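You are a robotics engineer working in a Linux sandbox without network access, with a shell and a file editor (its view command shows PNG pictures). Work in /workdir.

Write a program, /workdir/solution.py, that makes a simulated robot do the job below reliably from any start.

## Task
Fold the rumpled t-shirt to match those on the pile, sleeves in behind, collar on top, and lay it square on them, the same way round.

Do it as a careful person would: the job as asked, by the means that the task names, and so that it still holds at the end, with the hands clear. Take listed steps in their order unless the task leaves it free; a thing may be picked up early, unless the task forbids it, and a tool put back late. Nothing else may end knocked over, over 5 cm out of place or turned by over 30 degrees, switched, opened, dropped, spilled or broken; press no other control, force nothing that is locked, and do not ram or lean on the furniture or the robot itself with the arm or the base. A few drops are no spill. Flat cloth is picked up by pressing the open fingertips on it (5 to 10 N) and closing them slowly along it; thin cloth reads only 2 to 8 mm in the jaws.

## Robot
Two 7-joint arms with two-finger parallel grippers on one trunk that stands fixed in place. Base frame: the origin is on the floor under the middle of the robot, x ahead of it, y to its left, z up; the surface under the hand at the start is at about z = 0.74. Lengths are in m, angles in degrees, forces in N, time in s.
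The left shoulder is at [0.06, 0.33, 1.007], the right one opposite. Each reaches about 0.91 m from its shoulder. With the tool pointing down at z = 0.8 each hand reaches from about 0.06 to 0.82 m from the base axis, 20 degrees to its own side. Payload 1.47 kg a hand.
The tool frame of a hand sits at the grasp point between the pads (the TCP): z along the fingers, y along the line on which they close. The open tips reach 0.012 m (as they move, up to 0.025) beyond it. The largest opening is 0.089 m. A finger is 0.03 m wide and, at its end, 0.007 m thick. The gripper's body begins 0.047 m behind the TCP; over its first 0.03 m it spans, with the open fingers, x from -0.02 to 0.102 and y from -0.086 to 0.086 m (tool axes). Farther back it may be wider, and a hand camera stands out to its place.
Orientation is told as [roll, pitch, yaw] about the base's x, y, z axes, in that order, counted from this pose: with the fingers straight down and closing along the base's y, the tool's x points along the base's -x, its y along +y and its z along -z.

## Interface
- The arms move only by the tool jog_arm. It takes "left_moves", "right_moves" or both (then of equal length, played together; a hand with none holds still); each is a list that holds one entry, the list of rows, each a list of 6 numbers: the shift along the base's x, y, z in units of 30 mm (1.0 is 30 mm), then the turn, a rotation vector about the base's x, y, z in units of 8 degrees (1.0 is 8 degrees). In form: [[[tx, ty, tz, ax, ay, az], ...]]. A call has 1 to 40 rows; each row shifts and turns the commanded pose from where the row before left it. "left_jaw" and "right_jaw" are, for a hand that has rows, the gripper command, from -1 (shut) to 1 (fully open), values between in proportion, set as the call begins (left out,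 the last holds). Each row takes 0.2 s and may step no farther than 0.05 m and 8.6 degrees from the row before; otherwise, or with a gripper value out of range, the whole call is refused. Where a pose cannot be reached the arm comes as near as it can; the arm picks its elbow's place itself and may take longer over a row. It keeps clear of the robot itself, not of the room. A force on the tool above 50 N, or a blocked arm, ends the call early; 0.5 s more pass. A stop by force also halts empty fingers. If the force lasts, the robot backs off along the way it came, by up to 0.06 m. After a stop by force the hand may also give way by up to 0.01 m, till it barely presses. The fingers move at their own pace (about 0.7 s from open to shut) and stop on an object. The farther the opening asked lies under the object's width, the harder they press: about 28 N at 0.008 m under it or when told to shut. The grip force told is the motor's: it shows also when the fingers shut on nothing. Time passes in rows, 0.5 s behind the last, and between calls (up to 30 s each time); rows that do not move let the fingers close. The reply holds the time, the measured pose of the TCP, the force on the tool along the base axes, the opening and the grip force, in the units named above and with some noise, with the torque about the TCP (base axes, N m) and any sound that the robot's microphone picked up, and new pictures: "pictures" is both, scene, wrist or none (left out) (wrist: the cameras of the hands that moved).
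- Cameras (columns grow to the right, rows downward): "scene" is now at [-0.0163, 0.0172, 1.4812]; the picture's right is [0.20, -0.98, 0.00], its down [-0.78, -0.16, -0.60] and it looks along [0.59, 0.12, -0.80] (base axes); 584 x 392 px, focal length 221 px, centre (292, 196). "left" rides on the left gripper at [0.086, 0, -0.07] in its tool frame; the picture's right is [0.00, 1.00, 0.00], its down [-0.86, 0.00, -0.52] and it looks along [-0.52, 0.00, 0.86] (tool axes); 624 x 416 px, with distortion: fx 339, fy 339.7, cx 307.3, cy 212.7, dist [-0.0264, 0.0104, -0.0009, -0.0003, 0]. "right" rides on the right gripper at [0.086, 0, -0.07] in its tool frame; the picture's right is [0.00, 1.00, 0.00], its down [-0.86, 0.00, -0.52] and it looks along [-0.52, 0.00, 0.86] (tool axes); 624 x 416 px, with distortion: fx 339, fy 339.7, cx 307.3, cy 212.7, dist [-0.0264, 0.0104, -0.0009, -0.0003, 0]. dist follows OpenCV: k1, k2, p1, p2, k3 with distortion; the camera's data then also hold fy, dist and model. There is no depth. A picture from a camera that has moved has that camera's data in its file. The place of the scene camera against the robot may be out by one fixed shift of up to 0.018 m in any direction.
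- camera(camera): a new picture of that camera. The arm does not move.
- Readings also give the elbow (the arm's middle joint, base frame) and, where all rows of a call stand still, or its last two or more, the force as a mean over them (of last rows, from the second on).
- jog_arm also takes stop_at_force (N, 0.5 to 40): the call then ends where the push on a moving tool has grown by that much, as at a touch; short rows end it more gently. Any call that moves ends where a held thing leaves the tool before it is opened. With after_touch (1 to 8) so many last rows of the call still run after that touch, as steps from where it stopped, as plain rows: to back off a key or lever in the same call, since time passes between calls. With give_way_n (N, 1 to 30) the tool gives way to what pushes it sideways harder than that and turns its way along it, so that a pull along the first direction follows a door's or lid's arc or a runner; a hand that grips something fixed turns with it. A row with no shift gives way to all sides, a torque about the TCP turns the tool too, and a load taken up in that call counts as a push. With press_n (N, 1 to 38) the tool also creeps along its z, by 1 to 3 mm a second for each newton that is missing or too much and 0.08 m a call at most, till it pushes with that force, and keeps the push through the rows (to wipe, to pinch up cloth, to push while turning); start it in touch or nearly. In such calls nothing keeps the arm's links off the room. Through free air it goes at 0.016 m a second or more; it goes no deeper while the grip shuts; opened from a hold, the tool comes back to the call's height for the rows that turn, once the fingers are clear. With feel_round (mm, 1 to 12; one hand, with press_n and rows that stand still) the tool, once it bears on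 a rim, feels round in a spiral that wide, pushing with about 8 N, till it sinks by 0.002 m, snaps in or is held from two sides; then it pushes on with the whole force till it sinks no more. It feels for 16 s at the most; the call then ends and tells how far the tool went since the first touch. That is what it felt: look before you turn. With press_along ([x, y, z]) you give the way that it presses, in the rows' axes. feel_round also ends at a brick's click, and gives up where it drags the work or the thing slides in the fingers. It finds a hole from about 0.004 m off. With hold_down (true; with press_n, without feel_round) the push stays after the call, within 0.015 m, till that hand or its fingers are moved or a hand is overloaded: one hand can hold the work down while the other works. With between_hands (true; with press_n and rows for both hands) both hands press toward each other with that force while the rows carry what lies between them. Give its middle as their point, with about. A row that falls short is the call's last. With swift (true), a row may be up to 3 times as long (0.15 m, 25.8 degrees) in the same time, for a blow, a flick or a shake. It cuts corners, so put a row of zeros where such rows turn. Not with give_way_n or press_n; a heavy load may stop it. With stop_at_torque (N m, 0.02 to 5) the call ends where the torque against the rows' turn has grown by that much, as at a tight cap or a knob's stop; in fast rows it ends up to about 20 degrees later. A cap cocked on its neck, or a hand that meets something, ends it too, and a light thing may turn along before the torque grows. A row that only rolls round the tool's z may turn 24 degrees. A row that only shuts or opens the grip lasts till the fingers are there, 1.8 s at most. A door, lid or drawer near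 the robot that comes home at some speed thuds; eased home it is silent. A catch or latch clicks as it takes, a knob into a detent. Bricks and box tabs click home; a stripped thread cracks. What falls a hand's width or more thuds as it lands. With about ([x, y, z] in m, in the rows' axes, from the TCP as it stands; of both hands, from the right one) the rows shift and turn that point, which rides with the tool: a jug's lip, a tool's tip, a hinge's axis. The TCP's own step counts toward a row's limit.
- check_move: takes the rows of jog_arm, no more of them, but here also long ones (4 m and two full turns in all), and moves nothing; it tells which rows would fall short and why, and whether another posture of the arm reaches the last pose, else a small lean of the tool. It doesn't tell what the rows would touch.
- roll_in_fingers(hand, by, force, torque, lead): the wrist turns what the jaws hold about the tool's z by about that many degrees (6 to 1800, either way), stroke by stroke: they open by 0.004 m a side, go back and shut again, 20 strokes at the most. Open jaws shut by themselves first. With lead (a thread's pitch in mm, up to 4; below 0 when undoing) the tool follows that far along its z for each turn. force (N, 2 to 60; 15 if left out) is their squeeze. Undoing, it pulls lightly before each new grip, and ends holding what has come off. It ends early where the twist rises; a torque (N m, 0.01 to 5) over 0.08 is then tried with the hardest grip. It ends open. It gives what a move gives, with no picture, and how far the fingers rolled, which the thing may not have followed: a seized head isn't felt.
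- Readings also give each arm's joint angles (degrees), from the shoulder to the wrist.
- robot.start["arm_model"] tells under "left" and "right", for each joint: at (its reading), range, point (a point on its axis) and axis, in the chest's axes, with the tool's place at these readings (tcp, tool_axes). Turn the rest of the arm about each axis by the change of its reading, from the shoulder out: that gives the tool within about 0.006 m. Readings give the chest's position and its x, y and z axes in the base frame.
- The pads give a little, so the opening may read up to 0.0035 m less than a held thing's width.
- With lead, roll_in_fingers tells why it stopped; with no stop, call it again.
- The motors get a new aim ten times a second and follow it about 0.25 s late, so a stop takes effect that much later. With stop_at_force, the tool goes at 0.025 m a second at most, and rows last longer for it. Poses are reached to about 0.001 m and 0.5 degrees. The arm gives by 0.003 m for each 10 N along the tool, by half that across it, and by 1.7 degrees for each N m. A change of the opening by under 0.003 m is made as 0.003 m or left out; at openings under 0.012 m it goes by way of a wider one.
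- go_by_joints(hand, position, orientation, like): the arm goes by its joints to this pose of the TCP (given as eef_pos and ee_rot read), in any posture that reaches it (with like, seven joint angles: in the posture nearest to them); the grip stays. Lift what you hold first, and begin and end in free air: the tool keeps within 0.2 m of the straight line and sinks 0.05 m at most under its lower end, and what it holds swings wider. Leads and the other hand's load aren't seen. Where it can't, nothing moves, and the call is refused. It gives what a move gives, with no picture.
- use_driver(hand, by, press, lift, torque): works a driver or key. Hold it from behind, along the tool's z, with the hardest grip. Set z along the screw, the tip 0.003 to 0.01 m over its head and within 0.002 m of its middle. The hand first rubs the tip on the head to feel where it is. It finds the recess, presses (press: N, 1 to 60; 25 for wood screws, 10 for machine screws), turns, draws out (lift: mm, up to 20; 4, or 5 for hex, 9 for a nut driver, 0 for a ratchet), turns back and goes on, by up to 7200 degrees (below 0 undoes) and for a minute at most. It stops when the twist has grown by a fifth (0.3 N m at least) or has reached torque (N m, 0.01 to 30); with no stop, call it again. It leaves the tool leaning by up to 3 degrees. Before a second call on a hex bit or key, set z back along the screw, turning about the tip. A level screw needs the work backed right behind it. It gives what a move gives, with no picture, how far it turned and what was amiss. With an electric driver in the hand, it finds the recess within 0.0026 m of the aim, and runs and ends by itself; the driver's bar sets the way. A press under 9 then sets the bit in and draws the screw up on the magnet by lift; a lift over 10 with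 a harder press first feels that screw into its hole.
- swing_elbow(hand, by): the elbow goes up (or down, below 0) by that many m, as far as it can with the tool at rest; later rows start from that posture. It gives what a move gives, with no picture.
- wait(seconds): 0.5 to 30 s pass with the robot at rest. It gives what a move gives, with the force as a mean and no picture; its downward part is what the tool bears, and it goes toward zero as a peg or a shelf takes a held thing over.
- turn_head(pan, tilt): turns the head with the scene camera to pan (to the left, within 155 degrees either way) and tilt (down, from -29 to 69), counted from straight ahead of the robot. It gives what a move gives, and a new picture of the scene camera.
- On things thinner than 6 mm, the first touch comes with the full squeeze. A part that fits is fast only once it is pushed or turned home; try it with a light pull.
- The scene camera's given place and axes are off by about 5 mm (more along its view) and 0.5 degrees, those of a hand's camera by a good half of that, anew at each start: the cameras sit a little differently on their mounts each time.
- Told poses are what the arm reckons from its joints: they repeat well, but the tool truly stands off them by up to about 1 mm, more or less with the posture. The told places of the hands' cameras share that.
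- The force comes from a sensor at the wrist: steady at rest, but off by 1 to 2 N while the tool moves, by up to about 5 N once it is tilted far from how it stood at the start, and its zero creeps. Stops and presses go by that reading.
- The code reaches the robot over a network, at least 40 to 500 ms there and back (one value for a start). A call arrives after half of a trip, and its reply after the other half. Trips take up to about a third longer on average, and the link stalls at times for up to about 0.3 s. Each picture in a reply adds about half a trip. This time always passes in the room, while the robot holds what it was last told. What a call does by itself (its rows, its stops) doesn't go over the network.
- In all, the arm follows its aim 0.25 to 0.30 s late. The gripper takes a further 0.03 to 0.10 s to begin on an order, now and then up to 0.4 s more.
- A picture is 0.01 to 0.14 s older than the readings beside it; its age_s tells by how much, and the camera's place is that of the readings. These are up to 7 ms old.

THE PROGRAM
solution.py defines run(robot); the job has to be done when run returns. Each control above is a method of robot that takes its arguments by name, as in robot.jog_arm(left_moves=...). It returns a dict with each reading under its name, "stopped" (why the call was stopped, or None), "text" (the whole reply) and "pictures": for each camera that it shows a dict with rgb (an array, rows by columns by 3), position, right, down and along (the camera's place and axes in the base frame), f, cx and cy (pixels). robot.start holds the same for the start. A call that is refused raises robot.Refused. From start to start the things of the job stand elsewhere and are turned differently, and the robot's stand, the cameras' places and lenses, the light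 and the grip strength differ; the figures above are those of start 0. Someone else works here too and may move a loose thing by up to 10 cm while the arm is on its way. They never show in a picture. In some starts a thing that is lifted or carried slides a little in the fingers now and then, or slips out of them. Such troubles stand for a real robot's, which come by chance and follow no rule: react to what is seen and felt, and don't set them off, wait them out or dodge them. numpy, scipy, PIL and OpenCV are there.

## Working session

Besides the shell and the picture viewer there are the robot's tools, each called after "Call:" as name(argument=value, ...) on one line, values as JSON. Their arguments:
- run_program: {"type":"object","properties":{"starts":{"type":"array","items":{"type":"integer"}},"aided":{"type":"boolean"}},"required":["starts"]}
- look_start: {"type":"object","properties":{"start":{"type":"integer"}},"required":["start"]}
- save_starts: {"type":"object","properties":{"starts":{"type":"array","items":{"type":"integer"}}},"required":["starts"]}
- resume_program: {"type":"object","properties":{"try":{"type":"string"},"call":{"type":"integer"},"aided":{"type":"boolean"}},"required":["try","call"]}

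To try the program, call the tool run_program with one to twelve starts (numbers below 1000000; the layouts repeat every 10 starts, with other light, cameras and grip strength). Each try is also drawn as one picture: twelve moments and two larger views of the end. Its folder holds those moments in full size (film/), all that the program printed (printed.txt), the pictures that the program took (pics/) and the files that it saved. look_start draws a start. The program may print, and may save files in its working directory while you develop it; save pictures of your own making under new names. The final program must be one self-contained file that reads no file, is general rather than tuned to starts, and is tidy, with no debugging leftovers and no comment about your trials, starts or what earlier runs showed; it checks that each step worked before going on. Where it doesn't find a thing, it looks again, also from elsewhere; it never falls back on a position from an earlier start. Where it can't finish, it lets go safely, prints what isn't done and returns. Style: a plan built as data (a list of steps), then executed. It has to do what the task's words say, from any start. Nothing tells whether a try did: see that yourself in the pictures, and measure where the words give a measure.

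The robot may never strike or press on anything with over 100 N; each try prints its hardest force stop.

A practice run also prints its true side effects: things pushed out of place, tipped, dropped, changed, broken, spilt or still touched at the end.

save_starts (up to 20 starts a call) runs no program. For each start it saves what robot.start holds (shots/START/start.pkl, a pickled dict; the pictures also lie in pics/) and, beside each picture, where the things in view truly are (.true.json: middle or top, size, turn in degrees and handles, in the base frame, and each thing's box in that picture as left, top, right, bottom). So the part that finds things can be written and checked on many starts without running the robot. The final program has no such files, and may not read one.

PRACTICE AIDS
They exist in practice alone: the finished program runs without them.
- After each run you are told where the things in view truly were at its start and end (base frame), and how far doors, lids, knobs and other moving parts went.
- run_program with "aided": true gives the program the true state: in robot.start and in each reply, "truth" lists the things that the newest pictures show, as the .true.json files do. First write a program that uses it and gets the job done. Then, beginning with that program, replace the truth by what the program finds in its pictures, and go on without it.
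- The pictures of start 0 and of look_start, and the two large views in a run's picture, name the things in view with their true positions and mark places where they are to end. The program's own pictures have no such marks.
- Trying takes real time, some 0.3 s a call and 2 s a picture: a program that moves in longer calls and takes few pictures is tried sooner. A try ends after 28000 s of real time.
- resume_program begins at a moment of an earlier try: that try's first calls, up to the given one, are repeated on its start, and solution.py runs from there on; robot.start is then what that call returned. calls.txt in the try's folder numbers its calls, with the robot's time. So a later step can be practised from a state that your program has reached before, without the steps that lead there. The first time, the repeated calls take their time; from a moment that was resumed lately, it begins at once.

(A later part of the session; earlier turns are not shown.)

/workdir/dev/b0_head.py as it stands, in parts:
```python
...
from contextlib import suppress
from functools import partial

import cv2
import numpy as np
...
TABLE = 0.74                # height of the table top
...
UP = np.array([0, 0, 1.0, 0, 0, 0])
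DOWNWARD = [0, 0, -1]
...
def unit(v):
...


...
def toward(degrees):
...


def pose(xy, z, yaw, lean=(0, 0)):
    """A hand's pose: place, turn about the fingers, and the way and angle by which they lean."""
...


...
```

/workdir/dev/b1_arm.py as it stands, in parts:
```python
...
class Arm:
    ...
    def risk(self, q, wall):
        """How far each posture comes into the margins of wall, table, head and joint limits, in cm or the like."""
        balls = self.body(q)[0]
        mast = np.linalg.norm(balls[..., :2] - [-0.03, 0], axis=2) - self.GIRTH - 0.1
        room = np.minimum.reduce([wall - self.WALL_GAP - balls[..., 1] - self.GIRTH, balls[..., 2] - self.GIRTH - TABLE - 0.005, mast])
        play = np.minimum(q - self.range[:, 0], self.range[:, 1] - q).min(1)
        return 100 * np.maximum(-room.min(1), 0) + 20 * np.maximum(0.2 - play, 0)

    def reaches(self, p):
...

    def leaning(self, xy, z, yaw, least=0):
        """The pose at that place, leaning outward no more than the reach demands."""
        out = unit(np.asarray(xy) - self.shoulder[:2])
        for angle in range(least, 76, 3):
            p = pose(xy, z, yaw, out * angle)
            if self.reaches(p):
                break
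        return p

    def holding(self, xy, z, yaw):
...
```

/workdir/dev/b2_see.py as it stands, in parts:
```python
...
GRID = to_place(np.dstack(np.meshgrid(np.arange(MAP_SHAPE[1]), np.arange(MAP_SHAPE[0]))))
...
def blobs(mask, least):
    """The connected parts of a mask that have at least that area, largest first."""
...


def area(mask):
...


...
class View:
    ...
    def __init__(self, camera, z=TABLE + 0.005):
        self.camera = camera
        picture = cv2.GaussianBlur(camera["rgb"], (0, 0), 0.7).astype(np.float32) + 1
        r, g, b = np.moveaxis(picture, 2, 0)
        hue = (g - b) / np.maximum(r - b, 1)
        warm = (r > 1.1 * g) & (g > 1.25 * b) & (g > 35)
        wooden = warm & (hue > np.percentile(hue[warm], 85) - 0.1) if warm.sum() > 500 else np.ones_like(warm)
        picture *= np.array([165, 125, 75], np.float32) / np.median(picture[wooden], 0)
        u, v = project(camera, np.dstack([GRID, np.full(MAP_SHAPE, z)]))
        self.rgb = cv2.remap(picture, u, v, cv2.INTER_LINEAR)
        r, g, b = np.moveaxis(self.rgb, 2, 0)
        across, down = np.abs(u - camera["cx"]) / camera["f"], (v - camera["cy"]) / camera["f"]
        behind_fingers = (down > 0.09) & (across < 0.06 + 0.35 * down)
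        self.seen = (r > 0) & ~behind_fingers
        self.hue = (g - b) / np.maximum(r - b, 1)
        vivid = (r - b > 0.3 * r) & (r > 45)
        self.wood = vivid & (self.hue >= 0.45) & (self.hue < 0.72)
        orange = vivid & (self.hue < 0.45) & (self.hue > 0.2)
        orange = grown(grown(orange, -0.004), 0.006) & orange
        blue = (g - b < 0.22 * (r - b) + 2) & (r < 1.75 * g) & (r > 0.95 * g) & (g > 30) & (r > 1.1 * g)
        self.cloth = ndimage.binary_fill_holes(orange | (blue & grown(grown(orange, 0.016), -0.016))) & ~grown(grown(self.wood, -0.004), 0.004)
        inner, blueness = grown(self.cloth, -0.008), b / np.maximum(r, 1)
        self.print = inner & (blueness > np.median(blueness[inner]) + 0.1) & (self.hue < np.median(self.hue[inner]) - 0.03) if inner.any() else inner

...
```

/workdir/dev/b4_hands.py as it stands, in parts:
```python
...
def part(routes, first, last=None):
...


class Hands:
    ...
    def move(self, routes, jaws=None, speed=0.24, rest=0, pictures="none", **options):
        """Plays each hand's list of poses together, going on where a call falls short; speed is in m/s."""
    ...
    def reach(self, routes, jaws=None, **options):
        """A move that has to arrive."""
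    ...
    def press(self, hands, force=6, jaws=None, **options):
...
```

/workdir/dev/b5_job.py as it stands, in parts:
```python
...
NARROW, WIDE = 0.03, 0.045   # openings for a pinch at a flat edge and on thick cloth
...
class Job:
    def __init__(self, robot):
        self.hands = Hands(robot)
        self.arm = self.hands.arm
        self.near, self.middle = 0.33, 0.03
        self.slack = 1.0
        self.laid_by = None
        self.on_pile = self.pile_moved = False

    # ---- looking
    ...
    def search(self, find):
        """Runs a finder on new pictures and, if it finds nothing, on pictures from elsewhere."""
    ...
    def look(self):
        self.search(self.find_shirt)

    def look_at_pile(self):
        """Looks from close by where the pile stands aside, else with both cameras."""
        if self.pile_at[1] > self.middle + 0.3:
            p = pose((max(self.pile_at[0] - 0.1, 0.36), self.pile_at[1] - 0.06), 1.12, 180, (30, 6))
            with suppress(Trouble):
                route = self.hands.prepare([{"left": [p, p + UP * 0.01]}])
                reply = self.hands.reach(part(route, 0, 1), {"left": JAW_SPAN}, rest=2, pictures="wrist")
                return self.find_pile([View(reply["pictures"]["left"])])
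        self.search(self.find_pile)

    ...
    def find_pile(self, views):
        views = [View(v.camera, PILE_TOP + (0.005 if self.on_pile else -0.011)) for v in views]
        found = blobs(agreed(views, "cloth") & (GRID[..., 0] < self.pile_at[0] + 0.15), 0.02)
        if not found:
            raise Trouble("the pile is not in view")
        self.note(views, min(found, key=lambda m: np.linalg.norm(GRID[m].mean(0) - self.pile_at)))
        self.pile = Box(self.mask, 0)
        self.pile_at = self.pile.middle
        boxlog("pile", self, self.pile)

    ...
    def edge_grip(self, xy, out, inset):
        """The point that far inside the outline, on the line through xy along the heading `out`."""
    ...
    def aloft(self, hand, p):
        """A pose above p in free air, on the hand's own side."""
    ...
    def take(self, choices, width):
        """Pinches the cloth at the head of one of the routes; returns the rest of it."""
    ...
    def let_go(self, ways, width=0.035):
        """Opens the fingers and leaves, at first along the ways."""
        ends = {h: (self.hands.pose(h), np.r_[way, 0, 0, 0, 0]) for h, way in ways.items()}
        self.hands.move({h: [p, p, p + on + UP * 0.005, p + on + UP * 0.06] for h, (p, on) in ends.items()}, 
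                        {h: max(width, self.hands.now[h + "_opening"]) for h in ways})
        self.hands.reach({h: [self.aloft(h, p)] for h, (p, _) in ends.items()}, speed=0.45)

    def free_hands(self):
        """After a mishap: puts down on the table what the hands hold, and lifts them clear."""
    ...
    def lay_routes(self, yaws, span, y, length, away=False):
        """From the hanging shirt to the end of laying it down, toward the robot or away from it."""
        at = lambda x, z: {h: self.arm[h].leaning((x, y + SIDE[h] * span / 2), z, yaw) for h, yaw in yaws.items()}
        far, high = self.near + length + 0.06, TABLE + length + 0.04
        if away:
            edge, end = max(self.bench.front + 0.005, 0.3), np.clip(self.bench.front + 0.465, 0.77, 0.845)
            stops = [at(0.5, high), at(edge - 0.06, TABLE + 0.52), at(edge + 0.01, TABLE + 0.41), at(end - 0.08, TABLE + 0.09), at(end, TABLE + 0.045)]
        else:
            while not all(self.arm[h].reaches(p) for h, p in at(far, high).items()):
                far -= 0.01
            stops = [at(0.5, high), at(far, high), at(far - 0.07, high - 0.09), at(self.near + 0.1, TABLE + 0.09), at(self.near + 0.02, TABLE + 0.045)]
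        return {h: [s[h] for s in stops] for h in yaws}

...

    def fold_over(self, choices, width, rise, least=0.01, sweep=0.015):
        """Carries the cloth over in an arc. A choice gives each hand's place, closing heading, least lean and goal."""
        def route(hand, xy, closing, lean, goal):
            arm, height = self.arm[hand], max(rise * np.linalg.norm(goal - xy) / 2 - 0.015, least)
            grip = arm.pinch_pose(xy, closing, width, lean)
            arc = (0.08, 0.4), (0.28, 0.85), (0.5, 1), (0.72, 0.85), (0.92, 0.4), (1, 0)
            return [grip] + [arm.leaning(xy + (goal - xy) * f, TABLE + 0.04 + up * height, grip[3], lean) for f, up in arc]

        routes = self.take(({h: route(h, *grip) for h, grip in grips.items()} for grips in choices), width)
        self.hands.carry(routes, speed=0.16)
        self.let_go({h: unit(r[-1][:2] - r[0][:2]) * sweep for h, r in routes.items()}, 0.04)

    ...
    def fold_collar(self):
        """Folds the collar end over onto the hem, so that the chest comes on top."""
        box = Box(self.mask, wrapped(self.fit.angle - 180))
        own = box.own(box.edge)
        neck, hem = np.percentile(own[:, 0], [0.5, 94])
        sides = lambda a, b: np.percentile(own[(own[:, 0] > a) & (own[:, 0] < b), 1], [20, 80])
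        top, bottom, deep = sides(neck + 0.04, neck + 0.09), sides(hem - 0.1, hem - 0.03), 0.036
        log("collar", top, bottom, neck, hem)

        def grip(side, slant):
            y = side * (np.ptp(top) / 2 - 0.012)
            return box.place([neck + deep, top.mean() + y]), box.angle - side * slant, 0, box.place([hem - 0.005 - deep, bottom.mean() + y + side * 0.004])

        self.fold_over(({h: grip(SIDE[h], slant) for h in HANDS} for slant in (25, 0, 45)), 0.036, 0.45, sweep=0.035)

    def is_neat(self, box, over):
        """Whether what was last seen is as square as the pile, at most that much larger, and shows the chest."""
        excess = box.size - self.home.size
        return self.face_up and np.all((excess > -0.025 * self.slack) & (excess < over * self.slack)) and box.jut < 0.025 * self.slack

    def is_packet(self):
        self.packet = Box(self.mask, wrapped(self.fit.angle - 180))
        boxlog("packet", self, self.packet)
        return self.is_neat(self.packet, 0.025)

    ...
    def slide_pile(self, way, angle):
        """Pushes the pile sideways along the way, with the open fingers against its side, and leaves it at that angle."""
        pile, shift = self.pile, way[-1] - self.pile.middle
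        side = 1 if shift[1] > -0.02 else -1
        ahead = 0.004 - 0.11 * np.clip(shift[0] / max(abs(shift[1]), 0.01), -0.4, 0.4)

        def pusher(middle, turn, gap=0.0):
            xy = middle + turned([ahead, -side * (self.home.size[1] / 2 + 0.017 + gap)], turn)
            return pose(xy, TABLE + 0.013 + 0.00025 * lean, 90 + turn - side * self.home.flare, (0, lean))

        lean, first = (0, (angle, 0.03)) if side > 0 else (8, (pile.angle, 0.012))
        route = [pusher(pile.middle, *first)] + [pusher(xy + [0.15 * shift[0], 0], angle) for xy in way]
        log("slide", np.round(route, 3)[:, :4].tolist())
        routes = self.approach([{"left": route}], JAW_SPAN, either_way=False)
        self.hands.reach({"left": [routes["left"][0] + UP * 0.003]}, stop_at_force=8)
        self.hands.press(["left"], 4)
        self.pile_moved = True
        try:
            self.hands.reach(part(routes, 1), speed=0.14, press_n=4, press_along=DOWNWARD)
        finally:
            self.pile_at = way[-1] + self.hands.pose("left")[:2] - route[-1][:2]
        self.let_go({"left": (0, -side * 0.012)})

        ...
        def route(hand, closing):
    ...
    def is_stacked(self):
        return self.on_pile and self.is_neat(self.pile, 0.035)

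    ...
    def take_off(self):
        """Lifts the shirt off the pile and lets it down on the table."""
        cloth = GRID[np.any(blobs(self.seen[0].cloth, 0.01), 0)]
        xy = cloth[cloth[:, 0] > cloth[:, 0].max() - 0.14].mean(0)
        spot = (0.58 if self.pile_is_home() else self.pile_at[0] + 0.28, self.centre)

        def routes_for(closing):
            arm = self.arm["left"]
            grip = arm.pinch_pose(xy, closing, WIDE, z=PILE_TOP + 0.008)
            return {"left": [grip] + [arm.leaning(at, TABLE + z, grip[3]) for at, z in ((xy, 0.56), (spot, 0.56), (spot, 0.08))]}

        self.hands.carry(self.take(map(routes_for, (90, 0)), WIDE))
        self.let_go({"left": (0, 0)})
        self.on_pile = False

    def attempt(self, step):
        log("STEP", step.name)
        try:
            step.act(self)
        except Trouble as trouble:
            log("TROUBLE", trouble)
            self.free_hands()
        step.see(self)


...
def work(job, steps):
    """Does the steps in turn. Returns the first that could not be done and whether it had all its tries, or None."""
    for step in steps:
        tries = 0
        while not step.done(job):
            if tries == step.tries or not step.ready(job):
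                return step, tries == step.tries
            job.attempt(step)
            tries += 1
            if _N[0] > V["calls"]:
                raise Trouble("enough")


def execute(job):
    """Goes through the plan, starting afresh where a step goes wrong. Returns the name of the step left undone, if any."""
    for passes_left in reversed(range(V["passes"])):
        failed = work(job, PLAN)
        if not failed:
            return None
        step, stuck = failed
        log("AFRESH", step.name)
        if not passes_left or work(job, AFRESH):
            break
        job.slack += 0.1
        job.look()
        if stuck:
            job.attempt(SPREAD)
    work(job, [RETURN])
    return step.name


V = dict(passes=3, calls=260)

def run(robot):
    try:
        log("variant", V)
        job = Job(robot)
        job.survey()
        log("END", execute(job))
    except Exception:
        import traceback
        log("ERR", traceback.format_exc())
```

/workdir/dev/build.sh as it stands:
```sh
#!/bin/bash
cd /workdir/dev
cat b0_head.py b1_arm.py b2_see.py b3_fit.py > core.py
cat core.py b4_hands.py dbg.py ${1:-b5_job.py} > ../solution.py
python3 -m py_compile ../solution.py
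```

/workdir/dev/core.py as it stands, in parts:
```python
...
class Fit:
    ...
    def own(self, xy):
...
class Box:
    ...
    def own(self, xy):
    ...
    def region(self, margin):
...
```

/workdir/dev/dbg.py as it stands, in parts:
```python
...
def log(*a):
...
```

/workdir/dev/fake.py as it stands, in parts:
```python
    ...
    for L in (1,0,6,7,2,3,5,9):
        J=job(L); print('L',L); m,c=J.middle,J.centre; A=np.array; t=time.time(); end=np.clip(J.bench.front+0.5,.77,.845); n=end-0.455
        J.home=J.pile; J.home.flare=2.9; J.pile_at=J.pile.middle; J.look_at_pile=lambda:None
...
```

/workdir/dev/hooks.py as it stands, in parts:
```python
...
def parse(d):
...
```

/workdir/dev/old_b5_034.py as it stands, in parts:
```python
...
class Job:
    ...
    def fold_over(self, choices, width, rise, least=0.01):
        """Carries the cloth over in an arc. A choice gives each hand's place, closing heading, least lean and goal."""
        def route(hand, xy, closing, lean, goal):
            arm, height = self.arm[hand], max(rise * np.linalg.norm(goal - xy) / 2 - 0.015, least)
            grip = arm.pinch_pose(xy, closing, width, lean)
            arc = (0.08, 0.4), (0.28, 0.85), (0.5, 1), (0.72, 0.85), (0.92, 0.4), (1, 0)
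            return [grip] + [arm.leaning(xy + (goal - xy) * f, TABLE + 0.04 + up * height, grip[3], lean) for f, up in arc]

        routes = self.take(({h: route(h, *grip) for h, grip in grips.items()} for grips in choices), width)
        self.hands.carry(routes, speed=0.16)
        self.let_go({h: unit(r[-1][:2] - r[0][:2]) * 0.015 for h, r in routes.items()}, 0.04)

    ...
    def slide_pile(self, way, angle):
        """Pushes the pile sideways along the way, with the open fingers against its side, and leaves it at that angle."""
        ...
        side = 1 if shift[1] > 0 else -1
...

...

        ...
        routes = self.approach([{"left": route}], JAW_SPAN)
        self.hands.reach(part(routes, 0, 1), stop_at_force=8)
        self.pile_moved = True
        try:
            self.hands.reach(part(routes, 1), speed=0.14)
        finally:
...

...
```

View /tmp/m.png

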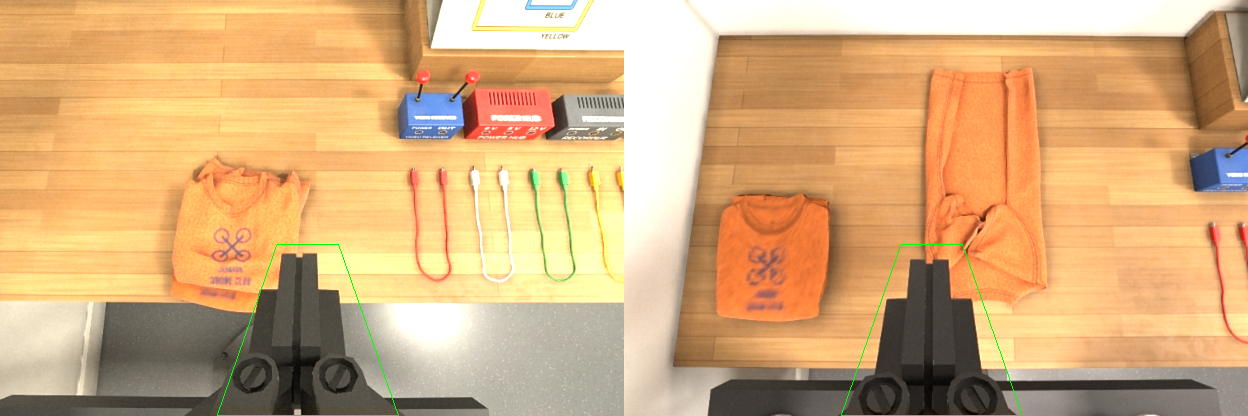

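```bash
cd /workdir/dev && python3 - <<'E'
import glob,numpy as np,re
from hooks import parse
c=0
for d in sorted(glob.glob('../runs/0[0-3][0-9]_start*')):
    if not d.split('/')[-1][:3] in ('008','009','010','011','024','034','036'): continue
    try: R=parse(d)
    except Exception as e: continue
    c+=1
    for a,b in zip(R,R[1:]):
        if a.get('T') and b.get('T') and all(h['p'][2]>0.81 and not 0.0005<h['o']<0.02 for r in (a,b) for h in r['H']):
            s=np.linalg.norm(np.subtract(a['T']['centre'][:2],b['T']['centre'][:2]))
            if s>0.015: print(d[8:],b['n'],round(s,3),a['T']['top_z'],b['T']['top_z'])
print(c)
for d in sorted(glob.glob('../runs/036_start*')):
    L=open(d+'/log.txt').read()
    if 'pile back' in L:
        ls=[l for l in L.split('STEP slide the pile back')[1].split('\n') if l[:1].isdigit()]
        print(d[-2:],[(re.search(r'\|l \[\S+ \S+ (\S+)\]',l)[1],re.search(r'F\[(.*?)\]',l)[1]) for l in ls[2:5]])
E
```

```text
008_start15 36 0.026 0.854 0.791
008_start3 36 0.042 0.851 0.823
009_start3 52 0.025 0.829 0.999
009_start3 53 0.03 0.999 0.798
010_start4 81 0.035 0.836 0.786
010_start5 67 0.039 0.838 0.784
011_start3 57 0.029 0.83 0.787
011_start6 42 0.043 0.827 0.786
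011_start7 51 0.017 0.827 0.786
034_start25 65 0.134 0.822 0.799
80
30 [('0.7551', '0.1, 0.5, 0.2'), ('0.7521', '-1.6, 2.7, 4.9'), ('0.7525', '-1.4, -2.8, 3.3')]
31 [('0.7546', '0.7, -0.1, 0.3'), ('0.7526', '-1.6, 1.7, 5.5'), ('0.7527', '-0.2, -1.1, 1.4')]
32 [('0.7558', '0.1, -0.1, -0.1'), ('0.7524', '-0.8, 2.4, 5.3'), ('0.752', '0.1, -4.9, 5.1')]
33 [('0.7545', '0.0, 0.1, 0.3'), ('0.7519', '-1.0, 1.3, 4.2'), ('0.7524', '0.6, -2.9, 2.4')]
34 [('0.7566', '0.1, 0.1, 0.5'), ('0.7526', '-0.5, 0.7, 2.4'), ('0.7528', '-1.1, -4.4, 6.2')]
36 [('0.756', '0.1, 0.0, -0.3'), ('0.7527', '-0.7, 0.8, 4.1'), ('0.7527', '-0.9, -2.4, 4.0')]
37 [('0.7554', '-0.1, 0.9, -0.1'), ('0.7523', '-1.4, 2.5, 3.9'), ('0.7522', '-0.4, -2.6, 3.5')]
38 [('0.7562', '-0.1, 0.4, -0.2'), ('0.7516', '-0.2, 0.8, 1.5'), ('0.7517', '-1.1, -3.6, 3.9')]
```

```bash
cd /workdir/dev && python3 - <<'E'
def sub(f,a,b):
    s=open(f).read(); assert s.count(a)==1,(f,a,s.count(a)); open(f,'w').write(s.replace(a,b,1))
sub('b1_arm.py','''    def leaning(self, xy, z, yaw, least=0):
        """The pose at that place, leaning outward no more than the reach demands."""
        out = unit(np.asarray(xy) - self.shoulder[:2])
        for angle in range(least, 76, 3):
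            p = pose(xy, z, yaw, out * angle)
            if self.reaches(p):
                break
        return p
''','''    def eased(self, p):
        """That pose, leaning outward no more than the reach demands."""
        step = pose((0, 0), 0, 0, 3 * unit(p[:2] - self.shoulder[:2]))
        while not self.reaches(p) and np.linalg.norm(p[4:]) < 73:
            p = p + step
        return p

    def leaning(self, xy, z, yaw, least=0):
        return self.eased(pose(xy, z, yaw, least * unit(np.asarray(xy) - self.shoulder[:2])))
''')
sub('b1_arm.py','balls[..., 2] - self.GIRTH - TABLE - 0.005, mast]','2 * (balls[..., 2] - self.GIRTH - TABLE), mast]')
sub('b2_see.py','(down > 0.09) & (across < 0.06 + 0.35 * down)','(down > 0.08) & (across < 0.1 + 0.35 * down)')
J='b5_job.py'
sub(J,'''        ends = {h: (self.hands.pose(h), np.r_[way, 0, 0, 0, 0]) for h, way in ways.items()}
        self.hands.move({h: [p, p, p + on + UP * 0.005, p + on + UP * 0.06] for h, (p, on) in ends.items()}, 
                        {h: max(width, self.hands.now[h + "_opening"]) for h in ways})
        self.hands.reach({h: [self.aloft(h, p)] for h, (p, _) in ends.items()}, speed=0.45)
''','''        def route(hand):
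            p = self.hands.pose(hand)
            return [p, p] + [self.arm[hand].eased(p + pose(ways[hand], z, 0)) for z in (0.005, 0.06)]

        self.hands.move({h: route(h) for h in ways}, {h: max(width, self.hands.now[h + "_opening"]) for h in ways})
        self.hands.move({h: [self.aloft(h, self.hands.pose(h))] for h in ways}, speed=0.45)
''')
sub(J,', sweep=0.015):','):'); sub(J,'* sweep for h','* 0.015 for h'); sub(J,', sweep=0.035)',')')
sub(J,'np.clip(self.bench.front + 0.465, 0.77, 0.845)','np.clip(self.bench.front + 0.45, 0.77, 0.828)')
sub(J,'TABLE + 0.013 + 0.00025 * lean','TABLE + 0.015 + 0.00025 * lean')
sub(J,'''        self.hands.reach({"left": [routes["left"][0] + UP * 0.003]}, stop_at_force=8)
        self.hands.press(["left"], 4)
''','''        self.hands.reach(part(routes, 0, 1), stop_at_force=8)
''')
sub(J,', speed=0.14, press_n=4, press_along=DOWNWARD)',', speed=0.14)')
sub(J,'''        log("collar", top, bottom, neck, hem)
''','''        aside = np.clip(box.own(self.neck)[1] - top.mean(), -0.015, 0.015)
        log("collar", top, bottom, neck, hem, aside)
''')
sub(J,'bottom.mean() + y + side * 0.004]','bottom.mean() - aside + y + side * 0.004]')
sub(J,'PILE_TOP + (0.005 if self.on_pile else -0.011)','PILE_TOP + (0.014 if self.on_pile else -0.011)')
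sub(J,'(GRID[..., 0] < self.pile_at[0] + 0.15)','(self.on_pile | (GRID[..., 0] < self.pile_at[0] + 0.15))')
sub(J,'''        return self.face_up and np.all((excess > -0.025 * self.slack) & (excess < over * self.slack)) and box.jut < 0.025 * self.slack
''','''        return (self.face_up and np.all((excess > -0.018 * self.slack) & (excess < np.array(over) * self.slack)) and box.jut < 0.018 * self.slack
                and abs(box.own(GRID[self.print].mean(0))[1]) < 0.02 * self.slack)
''')
sub(J,'self.is_neat(self.packet, 0.025)','self.is_neat(self.packet, (0.022, 0.026))')
sub(J,'self.is_neat(self.pile, 0.035)','self.is_neat(self.pile, (0.02, 0.028))')
sub(J,'''        cloth = GRID[np.any(blobs(self.seen[0].cloth, 0.01), 0)]
        xy = cloth[cloth[:, 0] > cloth[:, 0].max() - 0.14].mean(0)
''','''        out = next(self.ends)
        xy = self.edge_grip(self.pile.middle + toward(out) * self.pile.size[0] / 2, out, 0.018)
''')
sub(J,'self.take(map(routes_for, (90, 0)), WIDE)','self.take(map(routes_for, (0, 30, -30)), WIDE)')
sub(J,'        self.laid_by = None\n        self.on_pile','        self.laid_by = None\n        self.ends = cycle((0, 180))\n        self.on_pile')
sub('b0_head.py','from functools import partial\n','from functools import partial\nfrom itertools import cycle\n')
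sub(J,'''        self.search(self.find_shirt)

''','''        self.search(self.find_shirt)
        if area(self.pile.region(-0.02) & self.seen[0].wood) > 0.002:
            self.look_at_pile()
            self.search(self.find_shirt)

''')
sub(J,'''            self.free_hands()
        step.see''','''            with suppress(Trouble):
                self.free_hands()
        step.see''')
sub(J,'job.slack += 0.1','job.slack += 0.05')
sub(J,'''            tries += 1
''','''            tries += 1
            if step.name == V.get("fail"):
                V["fail"] = log("TROUBLE forced")
                return step, False
''')
sub(J,'V = dict(passes=3, calls=260)','V = dict(passes=6, calls=420)')
sub(J,'''        log("variant", V)
''','''        V["fail"] = ("draw it onto the pile", "slide the pile back", "fold the collar end over")[round(robot.start["left_eef_pos"][0] * 1e4) % 3]
        log("variant", V)
''')
s=open('fake.py').read()
s=s.replace("end=np.clip(J.bench.front+0.5,.77,.845); n=end-0.455","end=np.clip(J.bench.front+0.45,.77,.828); n=end-0.435")
open('fake.py','w').write(s)
E
./build.sh && python3 fake.py
```

```text
L 1
hem 0.0 | rehem 0.0 | left 3.5/1.2 | right 10.3/10.6/5.8/3.2/7.9/0.0 | up 0.0 | fetch 0.8 | offhome 0.0 | stack 0.0 | back 0.0 | off 0.0 | 
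left 6.5/4.7/4.9/5.5/3.2/4.9/4.4/2.3/3.6 | right 0.4 | up 0.0 | fetch 0.8 | stack 0.0 | back 0.0 | off 0.0 | 
left 1.5/1.2 | right 23.3/71.7/19.6/6.6/79.9/1.4 | up 0.0 | fetch 0.8 | stack 0.0 | back 0.0 | off 0.0 | 
3
L 0
hem 0.0 | rehem 0.0 | left 1.7/0.7 | right 1.8/0.8 | up 0.0 | fetch 0.8 | offhome 0.0 | stack 0.0 | back 0.0 | off 0.0 | 
left 5.2/4.2/4.1/3.7/3.1/3.0/2.5/2.1/2.2 | right 0.0 | up 0.0 | fetch 0.8 | stack 0.0 | back 0.0 | off 0.0 | 
left 0.0 | right 5.2/4.1/4.2/3.8/3.2/3.3/2.5/2.3/2.0 | up 0.0 | fetch 0.8 | stack 0.0 | back 0.0 | off 0.0 | 
3
L 6
hem 0.0 | rehem 0.0 | left 2.0/1.2 | right 1.7/5.3/6.7/1.2 | up 0.0 | fetch 0.8 | offhome 0.0 | stack 0.0 | back 0.0 | off 0.0 | 
left 4.9/2.4/4.2/4.0/1.5 | right 0.0 | up 0.0 | fetch 0.8 | stack 0.0 | back 0.0 | off 0.0 | 
left 0.1 | right 5.6/9.2/1.8/4.4/8.5/1.2 | up 0.0 | fetch 0.8 | stack 0.0 | back 0.0 | off 0.0 | 
3
L 7
hem 0.0 | rehem 0.0 | left 0.9 | right 0.0 | up 0.0 | fetch 0.8 | offhome 0.0 | stack 0.0 | back 0.0 | off 0.0 | 
left 2.7/2.0/2.6/1.8/0.9 | right 0.0 | up 0.0 | fetch 0.8 | stack 0.0 | back 0.0 | off 0.0 | 
left 0.0 | right 2.7/5.4/0.0 | up 0.0 | fetch 0.8 | stack 0.0 | back 0.0 | off 0.0 | 
2
L 2
hem 0.0 | rehem 0.0 | left 0.1 | right 0.2 | up 0.0 | fetch 0.8 | offhome 0.0 | stack 0.0 | back 0.0 | off 0.0 | 
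left 2.1/1.8/2.8/1.4 | right 0.0 | up 0.0 | fetch 0.8 | stack 0.0 | back 0.0 | off 0.0 | 
left 0.0 | right 2.2/4.3/2.3/1.6/3.6/1.4 | up 0.0 | fetch 0.8 | stack 0.0 | back 0.0 | off 0.0 | 
2
L 3
hem 0.0 | rehem 0.0 | left 0.1 | right 0.2 | up 0.0 | fetch 0.8 | offhome 0.0 | stack 0.0 | back 0.0 | off 0.0 | 
left 2.3/5.0/2.5/1.7/4.3/1.5/0.7 | right 0.0 | up 0.0 | fetch 0.8 | stack 0.0 | back 0.0 | off 0.0 | 
left 0.0 | right 2.0/5.6/2.7/1.3 | up 0.0 | fetch 0.8 | stack 0.0 | back 0.0 | off 0.0 | 
2
L 5
hem 0.0 | rehem 0.0 | left 0.0 | right 0.3 | up 0.0 | fetch 0.8 | offhome 0.0 | stack 0.0 | back 0.0 | off 0.0 | 
left 2.5/7.4/0.0 | right 0.0 | up 0.0 | fetch 0.8 | stack 0.0 | back 0.0 | off 0.0 | 
left 0.0 | right 2.7/1.7/4.0/2.8/0.9 | up 0.0 | fetch 0.8 | stack 0.0 | back 0.0 | off 0.0 | 
2
L 9
hem 0.0 | rehem 0.0 | left 0.0 | right 0.3 | up 0.0 | fetch 0.8 | offhome 0.0 | stack 0.0 | back 0.0 | off 0.0 | 
left 2.5/7.4/0.0 | right 0.0 | up 0.0 | fetch 0.8 | stack 0.0 | back 0.0 | off 0.0 | 
left 0.0 | right 2.7/1.7/4.0/2.8/0.9 | up 0.0 | fetch 0.8 | stack 0.0 | back 0.0 | off 0.0 | 
2
```

```bash
cd /workdir; ls; ls dev; wc -l solution.py dev/b*.py dev/dbg.py; cat dev/build.sh; ls runs | tail -15
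```

```text
__pycache__
dev
pics
runs
shots
solution.py
start0
a_core.py
b0_head.py
b1_arm.py
b2_see.py
b3_fit.py
b4_hands.py
b5_job.py
build.sh
calls.py
chk.py
colv.py
colz.py
core.py
cv.py
dbg.py
exp.sh
fake.py
fk2.py
flap.py
flatm.py
grips.py
hook2.py
hooks.py
kin.py
last.py
ld.py
lib0.py
looks.py
metrics.py
mont.py
neck.py
neck2.py
neck3.py
neck4.py
old_b4_011.py
old_b5_008.py
old_b5_010.py
old_b5_011.py
old_b5_024.py
old_b5_034.py
p1.py
p2.py
p3.py
p4.py
packs.py
plog.py
rep.sh
resume.py
ridge.py
seg.py
segtest.py
shear.py
stages.py
stereo.py
story.py
t1.py
t2.py
tfit.py
towall.py
towm.py
tpl.py
vis0.py
watch.py
x_collar.py
x_probe.py
x_stack.py
x_tow.py
zoom.py
  1066 solution.py
    64 dev/b0_head.py
   146 dev/b1_arm.py
   115 dev/b2_see.py
   112 dev/b3_fit.py
   110 dev/b4_hands.py
   491 dev/b5_job.py
    28 dev/dbg.py
  2132 total
#!/bin/bash
cd /workdir/dev
cat b0_head.py b1_arm.py b2_see.py b3_fit.py > core.py
cat core.py b4_hands.py dbg.py ${1:-b5_job.py} > ../solution.py
python3 -m py_compile ../solution.py
034_start26
034_start27
034_start28
034_start29
035_start5
036_start30
036_start31
036_start32
036_start33
036_start34
036_start35
036_start36
036_start37
036_start38
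036_start39
```

```bash
cd /workdir/dev; cat b0_head.py b1_arm.py dbg.py
```

```text
import math
from collections import namedtuple
from contextlib import suppress
from functools import partial
from itertools import cycle

import cv2
import numpy as np
from scipy import ndimage
from scipy.interpolate import CubicHermiteSpline
from scipy.spatial.transform import Rotation

HANDS = ("left", "right")
SIDE = {"left": 1, "right": -1}
TABLE = 0.74                # height of the table top
JAW_SPAN = 0.089
UP = np.array([0, 0, 1.0, 0, 0, 0])
DOWNWARD = [0, 0, -1]
TURN = np.array([0, 0, 0, 1.0, 0, 0])
TOOL_DOWN = np.diag([-1.0, 1.0, -1.0])
WRIST_BACK, WRIST_ASIDE = 0.247, 0.076   # where the wrist's middle lies from the TCP
ARM_SPAN = 0.626            # shoulder to wrist, a little short of a straight arm
RES = 0.002                 # cell of the table map
MAP_X, MAP_Y = 1.1, 0.9     # its far left corner
MAP_SHAPE = (500, 750)


class Trouble(Exception):
    """A step did not work out."""


# ---------------------------------------------------------------- geometry

def unit(v):
    return np.asarray(v, float) / max(np.linalg.norm(v), 1e-9)


def heading(v):
    return math.degrees(math.atan2(v[1], v[0]))


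def wrapped(degrees):
    return (degrees + 180) % 360 - 180


def toward(degrees):
    return np.array([math.cos(math.radians(degrees)), math.sin(math.radians(degrees))])


def pose(xy, z, yaw, lean=(0, 0)):
    """A hand's pose: place, turn about the fingers, and the way and angle by which they lean."""
    return np.array([xy[0], xy[1], z, yaw, lean[0], lean[1]], float)


def rotation(p):
    zero = np.zeros_like(p[..., 3])
    return (Rotation.from_rotvec(np.stack([p[..., 5], -p[..., 4], zero], -1), degrees=True)
            * Rotation.from_rotvec(np.stack([zero, zero, p[..., 3]], -1), degrees=True))


def jaw(width):
    return float(np.clip(2 * width / JAW_SPAN - 1, -1, 1))


def subdivide(routes, stride, twist):
    """Cuts the hands' lists of poses into equally many steps no longer than stride and twist."""
    steps = {h: [r[0]] for h, r in routes.items()}
    for goals in list(zip(*routes.values()))[1:]:
        legs = {h: goal - steps[h][-1] for h, goal in zip(routes, goals)}
        longest = max(max(np.linalg.norm(d[:3]) / stride, (abs(d[3]) * 1.05 + np.linalg.norm(d[4:])) / twist) for d in legs.values())
        count = max(1, math.ceil(longest - 0.01))
        for h, d in legs.items():
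            steps[h] += [steps[h][-1] + d * (i + 1) / count for i in range(count)]
    return {h: np.array(s) for h, s in steps.items()}


class Arm:
    """Kinematics of one arm, to tell what it reaches and where its links will go. Joints come in batches."""

    GIRTH = np.array([0.06, 0.065, 0.055, 0.05, 0.05, 0.06, 0.055, 0.05, 0.05, 0.025, 0.03, 0.03])
    WALL_GAP = np.array([0.055] * 5 + [0.02] * 7)
    HAND = np.array([[0, 0, -0.09], [0.08, 0, -0.07], [0, 0.045, -0.07], [0, -0.045, -0.07]])

    def __init__(self, hand, start):
        model, chest = start["arm_model"][hand], np.array(start["chest position"])
        self.hand = hand
        self.at = np.radians(model["at"])
        self.points = np.array(model["point"]) + chest
        self.axes = np.array([unit(a) for a in model["axis"]])
        self.tcp = np.array(model["tcp"]) + chest
        self.tool = np.array(model["tool_axes"]).T
        self.range = np.radians(model["range"])
        self.shoulder = self.points[0]

    def forward(self, q):
        turn, shift, points, axes = np.tile(np.eye(3), (len(q), 1, 1)), np.zeros((len(q), 3)), [], []
        for point, axis, angle in zip(self.points, self.axes, (q - self.at).T):
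            points.append(turn @ point + shift)
            axes.append(turn @ axis)
            turn = turn @ Rotation.from_rotvec(np.outer(angle, axis)).as_matrix()
            shift = points[-1] - turn @ point
        return turn @ self.tcp + shift, turn @ self.tool, np.stack(points, 1), np.stack(axes, 1)

    def follow(self, q, poses, swing=None, rounds=2):
        """The joints that reach the poses from q by the least change, or with the elbow swung that far to the left."""
        want = rotation(poses).as_matrix() @ TOOL_DOWN
        for _ in range(rounds):
            tcp, tool, points, axes = self.forward(q)
            error = np.c_[poses[:, :3] - tcp, Rotation.from_matrix(want @ tool.swapaxes(1, 2)).as_rotvec()]
            columns = np.dstack([np.cross(axes, tcp[:, None] - points), axes])
            inverse = columns @ np.linalg.inv(columns.swapaxes(1, 2) @ columns + 1e-4 * np.eye(6))
            step = (inverse @ error[..., None])[..., 0]
            if swing is not None:
                left = np.cross([0, 0, 1.0], unit(poses[0, :3] - self.shoulder))
                pull = np.cross(axes, points[:, 3:4] - points) @ left * (np.arange(7) < 3)
                pull = pull - (inverse @ columns.swapaxes(1, 2) @ pull[..., None])[..., 0]
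                step += pull * 25 * (swing - (points[:, 3] - self.shoulder) @ left)[:, None]
            q = q + step * np.minimum(1, 0.3 / (np.abs(step).max(1, keepdims=True) + 1e-9))
        return q

    def postures(self, poses, swing):
        bearing, side = math.radians(heading(poses[0, :2] - self.shoulder[:2])), SIDE[self.hand]
        q = np.array([[-side * bearing, -0.4, 0, 1.9, 0, 1.3, side * (math.radians(p[3] - 180) - bearing)] for p in poses])
        return self.follow(self.follow(q, poses, rounds=10), poses, swing, rounds=30)

    def body(self, q):
        """Middles of the balls (radii: GIRTH) that stand for the arm, and the TCP."""
        tcp, tool, points, _ = self.forward(q)
        elbow, wrist, flange = points[:, 3], points[:, 5], points[:, 6]
        links = [(elbow + self.shoulder) / 2, *(elbow + (wrist - elbow) * f for f in (0, 0.25, 0.5, 0.75, 1)), (wrist + flange) / 2, flange]
        return np.concatenate([np.stack(links, 1), tcp[:, None] + self.HAND @ tool.swapaxes(1, 2)], 1), tcp

    def risk(self, q, wall):
        """How far each posture comes into the margins of wall, table, head and joint limits, in cm or the like."""
        balls = self.body(q)[0]
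        mast = np.linalg.norm(balls[..., :2] - [-0.03, 0], axis=2) - self.GIRTH - 0.1
        room = np.minimum.reduce([wall - self.WALL_GAP - balls[..., 1] - self.GIRTH, 2 * (balls[..., 2] - self.GIRTH - TABLE), mast])
        play = np.minimum(q - self.range[:, 0], self.range[:, 1] - q).min(1)
        return 100 * np.maximum(-room.min(1), 0) + 20 * np.maximum(0.2 - play, 0)

    def reaches(self, p):
        fingers = rotation(p).apply([0, 0, -1.0])
        wrist = p[:3] - WRIST_BACK * fingers - self.shoulder
        along = wrist @ fingers
        return math.hypot(along, np.linalg.norm(wrist - along * fingers) - WRIST_ASIDE) < ARM_SPAN

    def eased(self, p):
        """That pose, leaning outward no more than the reach demands."""
        step = pose((0, 0), 0, 0, 3 * unit(p[:2] - self.shoulder[:2]))
        while not self.reaches(p) and np.linalg.norm(p[4:]) < 73:
            p = p + step
        return p

    def leaning(self, xy, z, yaw, least=0):
        return self.eased(pose(xy, z, yaw, least * unit(np.asarray(xy) - self.shoulder[:2])))

    def holding(self, xy, z, yaw):
        """The pose that has the fingertips at that place."""
        p = self.leaning(xy, z + 0.02, yaw)
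        p[:3] = np.r_[xy, z] - rotation(p).apply([0, 0, -0.02])
        return p

    def pinch_pose(self, xy, closing, width, least=0, z=TABLE):
        """Pose with both fingertips level on the surface at xy, closing about along that heading."""
        out = np.asarray(xy) - self.shoulder[:2]
        options = [(abs(off) + angle * 0.7, off, angle) for off in range(-80, 81, 10) for angle in range(least, 46, 5)]
        for _, off, angle in sorted(options):
            yaw = closing + off - 90
            way = toward(yaw) * np.sign(toward(yaw) @ out)
            sin, cos = math.sin(math.radians(angle)), math.cos(math.radians(angle))
            tip = 0.025 - 0.013 * (width / JAW_SPAN) ** 3
            p = pose(xy - way * (0.02 * sin - 0.008 * (angle > 0) * cos), z + tip * cos + 0.009 * sin, yaw, way * angle)
            if self.reaches(p) and self.reaches(p + UP * 0.06):
                break
        return p


def plan(arms, routes, wall, joints, either_way=True):
    """Picks for each hand the way round of the tool and the first posture that keep its route clearest.

    Returns the risk that remains, and for each hand the turn to add to its route and the joints to start from.
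    """
    steps, options = subdivide(routes, 0.06, 12), {}
    for h, route in steps.items():
        arm = arms[h]
        neutral = 180 + heading(route[:, :2].mean(0) - arm.shoulder[:2])
        first = 180 * math.floor((neutral - (route[:, 3].min() + route[:, 3].max()) / 2) / 180)
        turns, swings = (g.ravel() for g in np.meshgrid([first, first + 180] if either_way else [0], [0, -0.05, 0.05, -0.1, 0.1, -0.16, 0.16]))
        q = begin = arm.postures(route[0] + np.outer(turns, TURN), swings)
        risk = np.max([arm.risk(joints[h] + (q - joints[h]) * f, wall) for f in (0.35, 0.7)], 0)
        awkward, balls = np.zeros(len(q)), []
        for p in route:
            q = arm.follow(q, p + np.outer(turns, TURN))
            body, tcp = arm.body(q)
            risk = np.maximum(risk, arm.risk(q, wall) + 1000 * np.maximum(np.linalg.norm(tcp - p[:3], axis=1) - 0.004, 0))
            awkward = np.maximum(awkward, 0.1 * (q[:, 2] ** 2 + q[:, 4] ** 2) + 0.05 * q[:, 6] ** 2)
            balls.append(body)
        options[h] = turns, begin, risk, awkward, np.stack(balls, 1)
    if len(options) == 1:
        (h, (turns, begin, risk, awkward, _)), = options.items()
        i = np.argmin(risk + awkward)
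        return risk[i], {h: (turns[i], begin[i])}
    left, right = options["left"], options["right"]
    gap = np.array([(np.linalg.norm(balls[None, :, :, None] - right[4][:, :, None], axis=4) - Arm.GIRTH[:, None] - Arm.GIRTH).min((1, 2, 3))
                    for balls in left[4]])
    risk = left[2][:, None] + right[2] + 100 * np.maximum(0.04 - gap, 0)
    i, j = np.unravel_index(np.argmin(risk + left[3][:, None] + right[3] - 2 * np.minimum(gap, 0.15)), risk.shape)
    return risk[i, j], {"left": (left[0][i], left[1][i]), "right": (right[0][j], right[1][j])}



# ---- development only
import time, pickle, os
_LOG = open("log.txt", "w")
def log(*a):
    print(*a, file=_LOG, flush=True)
_call = Hands.call
_N = [0]
def _logged(self, name, **k):
    t = time.time(); o = _call(self, name, **k); _N[0] += 1; l = self.now
    log(_N[0], name, "t", l["time"], "real %.1f" % (time.time() - t), "stop", o.get("stopped"),
        *[f"|{h[0]} {l[h+'_eef_pos']} {l[h+'_ee_rot']} F{l[h+'_wrist_force']} o{l[h+'_opening']} g{l[h+'_gripper_force']} E{l[h+'_elbow']} J{l[h+'_joint angles']}" for h in HANDS])
    extra = [x for x in o["text"].split("\n") if ":" not in x[:28] and not x.startswith(("stopped", "left joints allow", "right joints allow"))]
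    if extra: log("   text", extra)
    for t in o.get("truth", []) or []:
        if "own_corners" in t: log("   truth", {a: t[a] for a in t if a not in ("name", "box")})
        elif 'folded' in t['name'] and o.get('pictures'): log('   piletruth', {a: t[a] for a in t if a not in ('name', 'box')})
    for c, p in (o.get("pictures") or {}).items():
        cv2.imwrite(f"c{_N[0]:03d}_{c}.png", p["rgb"][:, :, ::-1])
        pickle.dump({a: b for a, b in p.items() if a != "rgb"}, open(f"c{_N[0]:03d}_{c}.pkl", "wb"))
    return o
Hands.call = _logged
def true_shirt(hands):
    t = [t for t in hands.now.get("truth", []) or [] if "own_corners" in t]
    return t[0] if t else None
SIG = {34534837: 0, 41533838: 1, 36714396: 2, 42553994: 3, 40404372: 4, 38333853: 5, 49104623: 6, 37214599: 7, 42044628: 8, 50534125: 9, 41784452: 10, 41714580: 11, 39224499: 12, 36434781: 13, 37943668: 14, 38324075: 15, 45663870: 16, 36774629: 17, 49963896: 18, 37034082: 19}
def start_no(robot):
    return SIG.get(round(robot.start["left_eef_pos"][0]*1e4)*10000+round(robot.start["right_eef_pos"][0]*1e4), 0)
```

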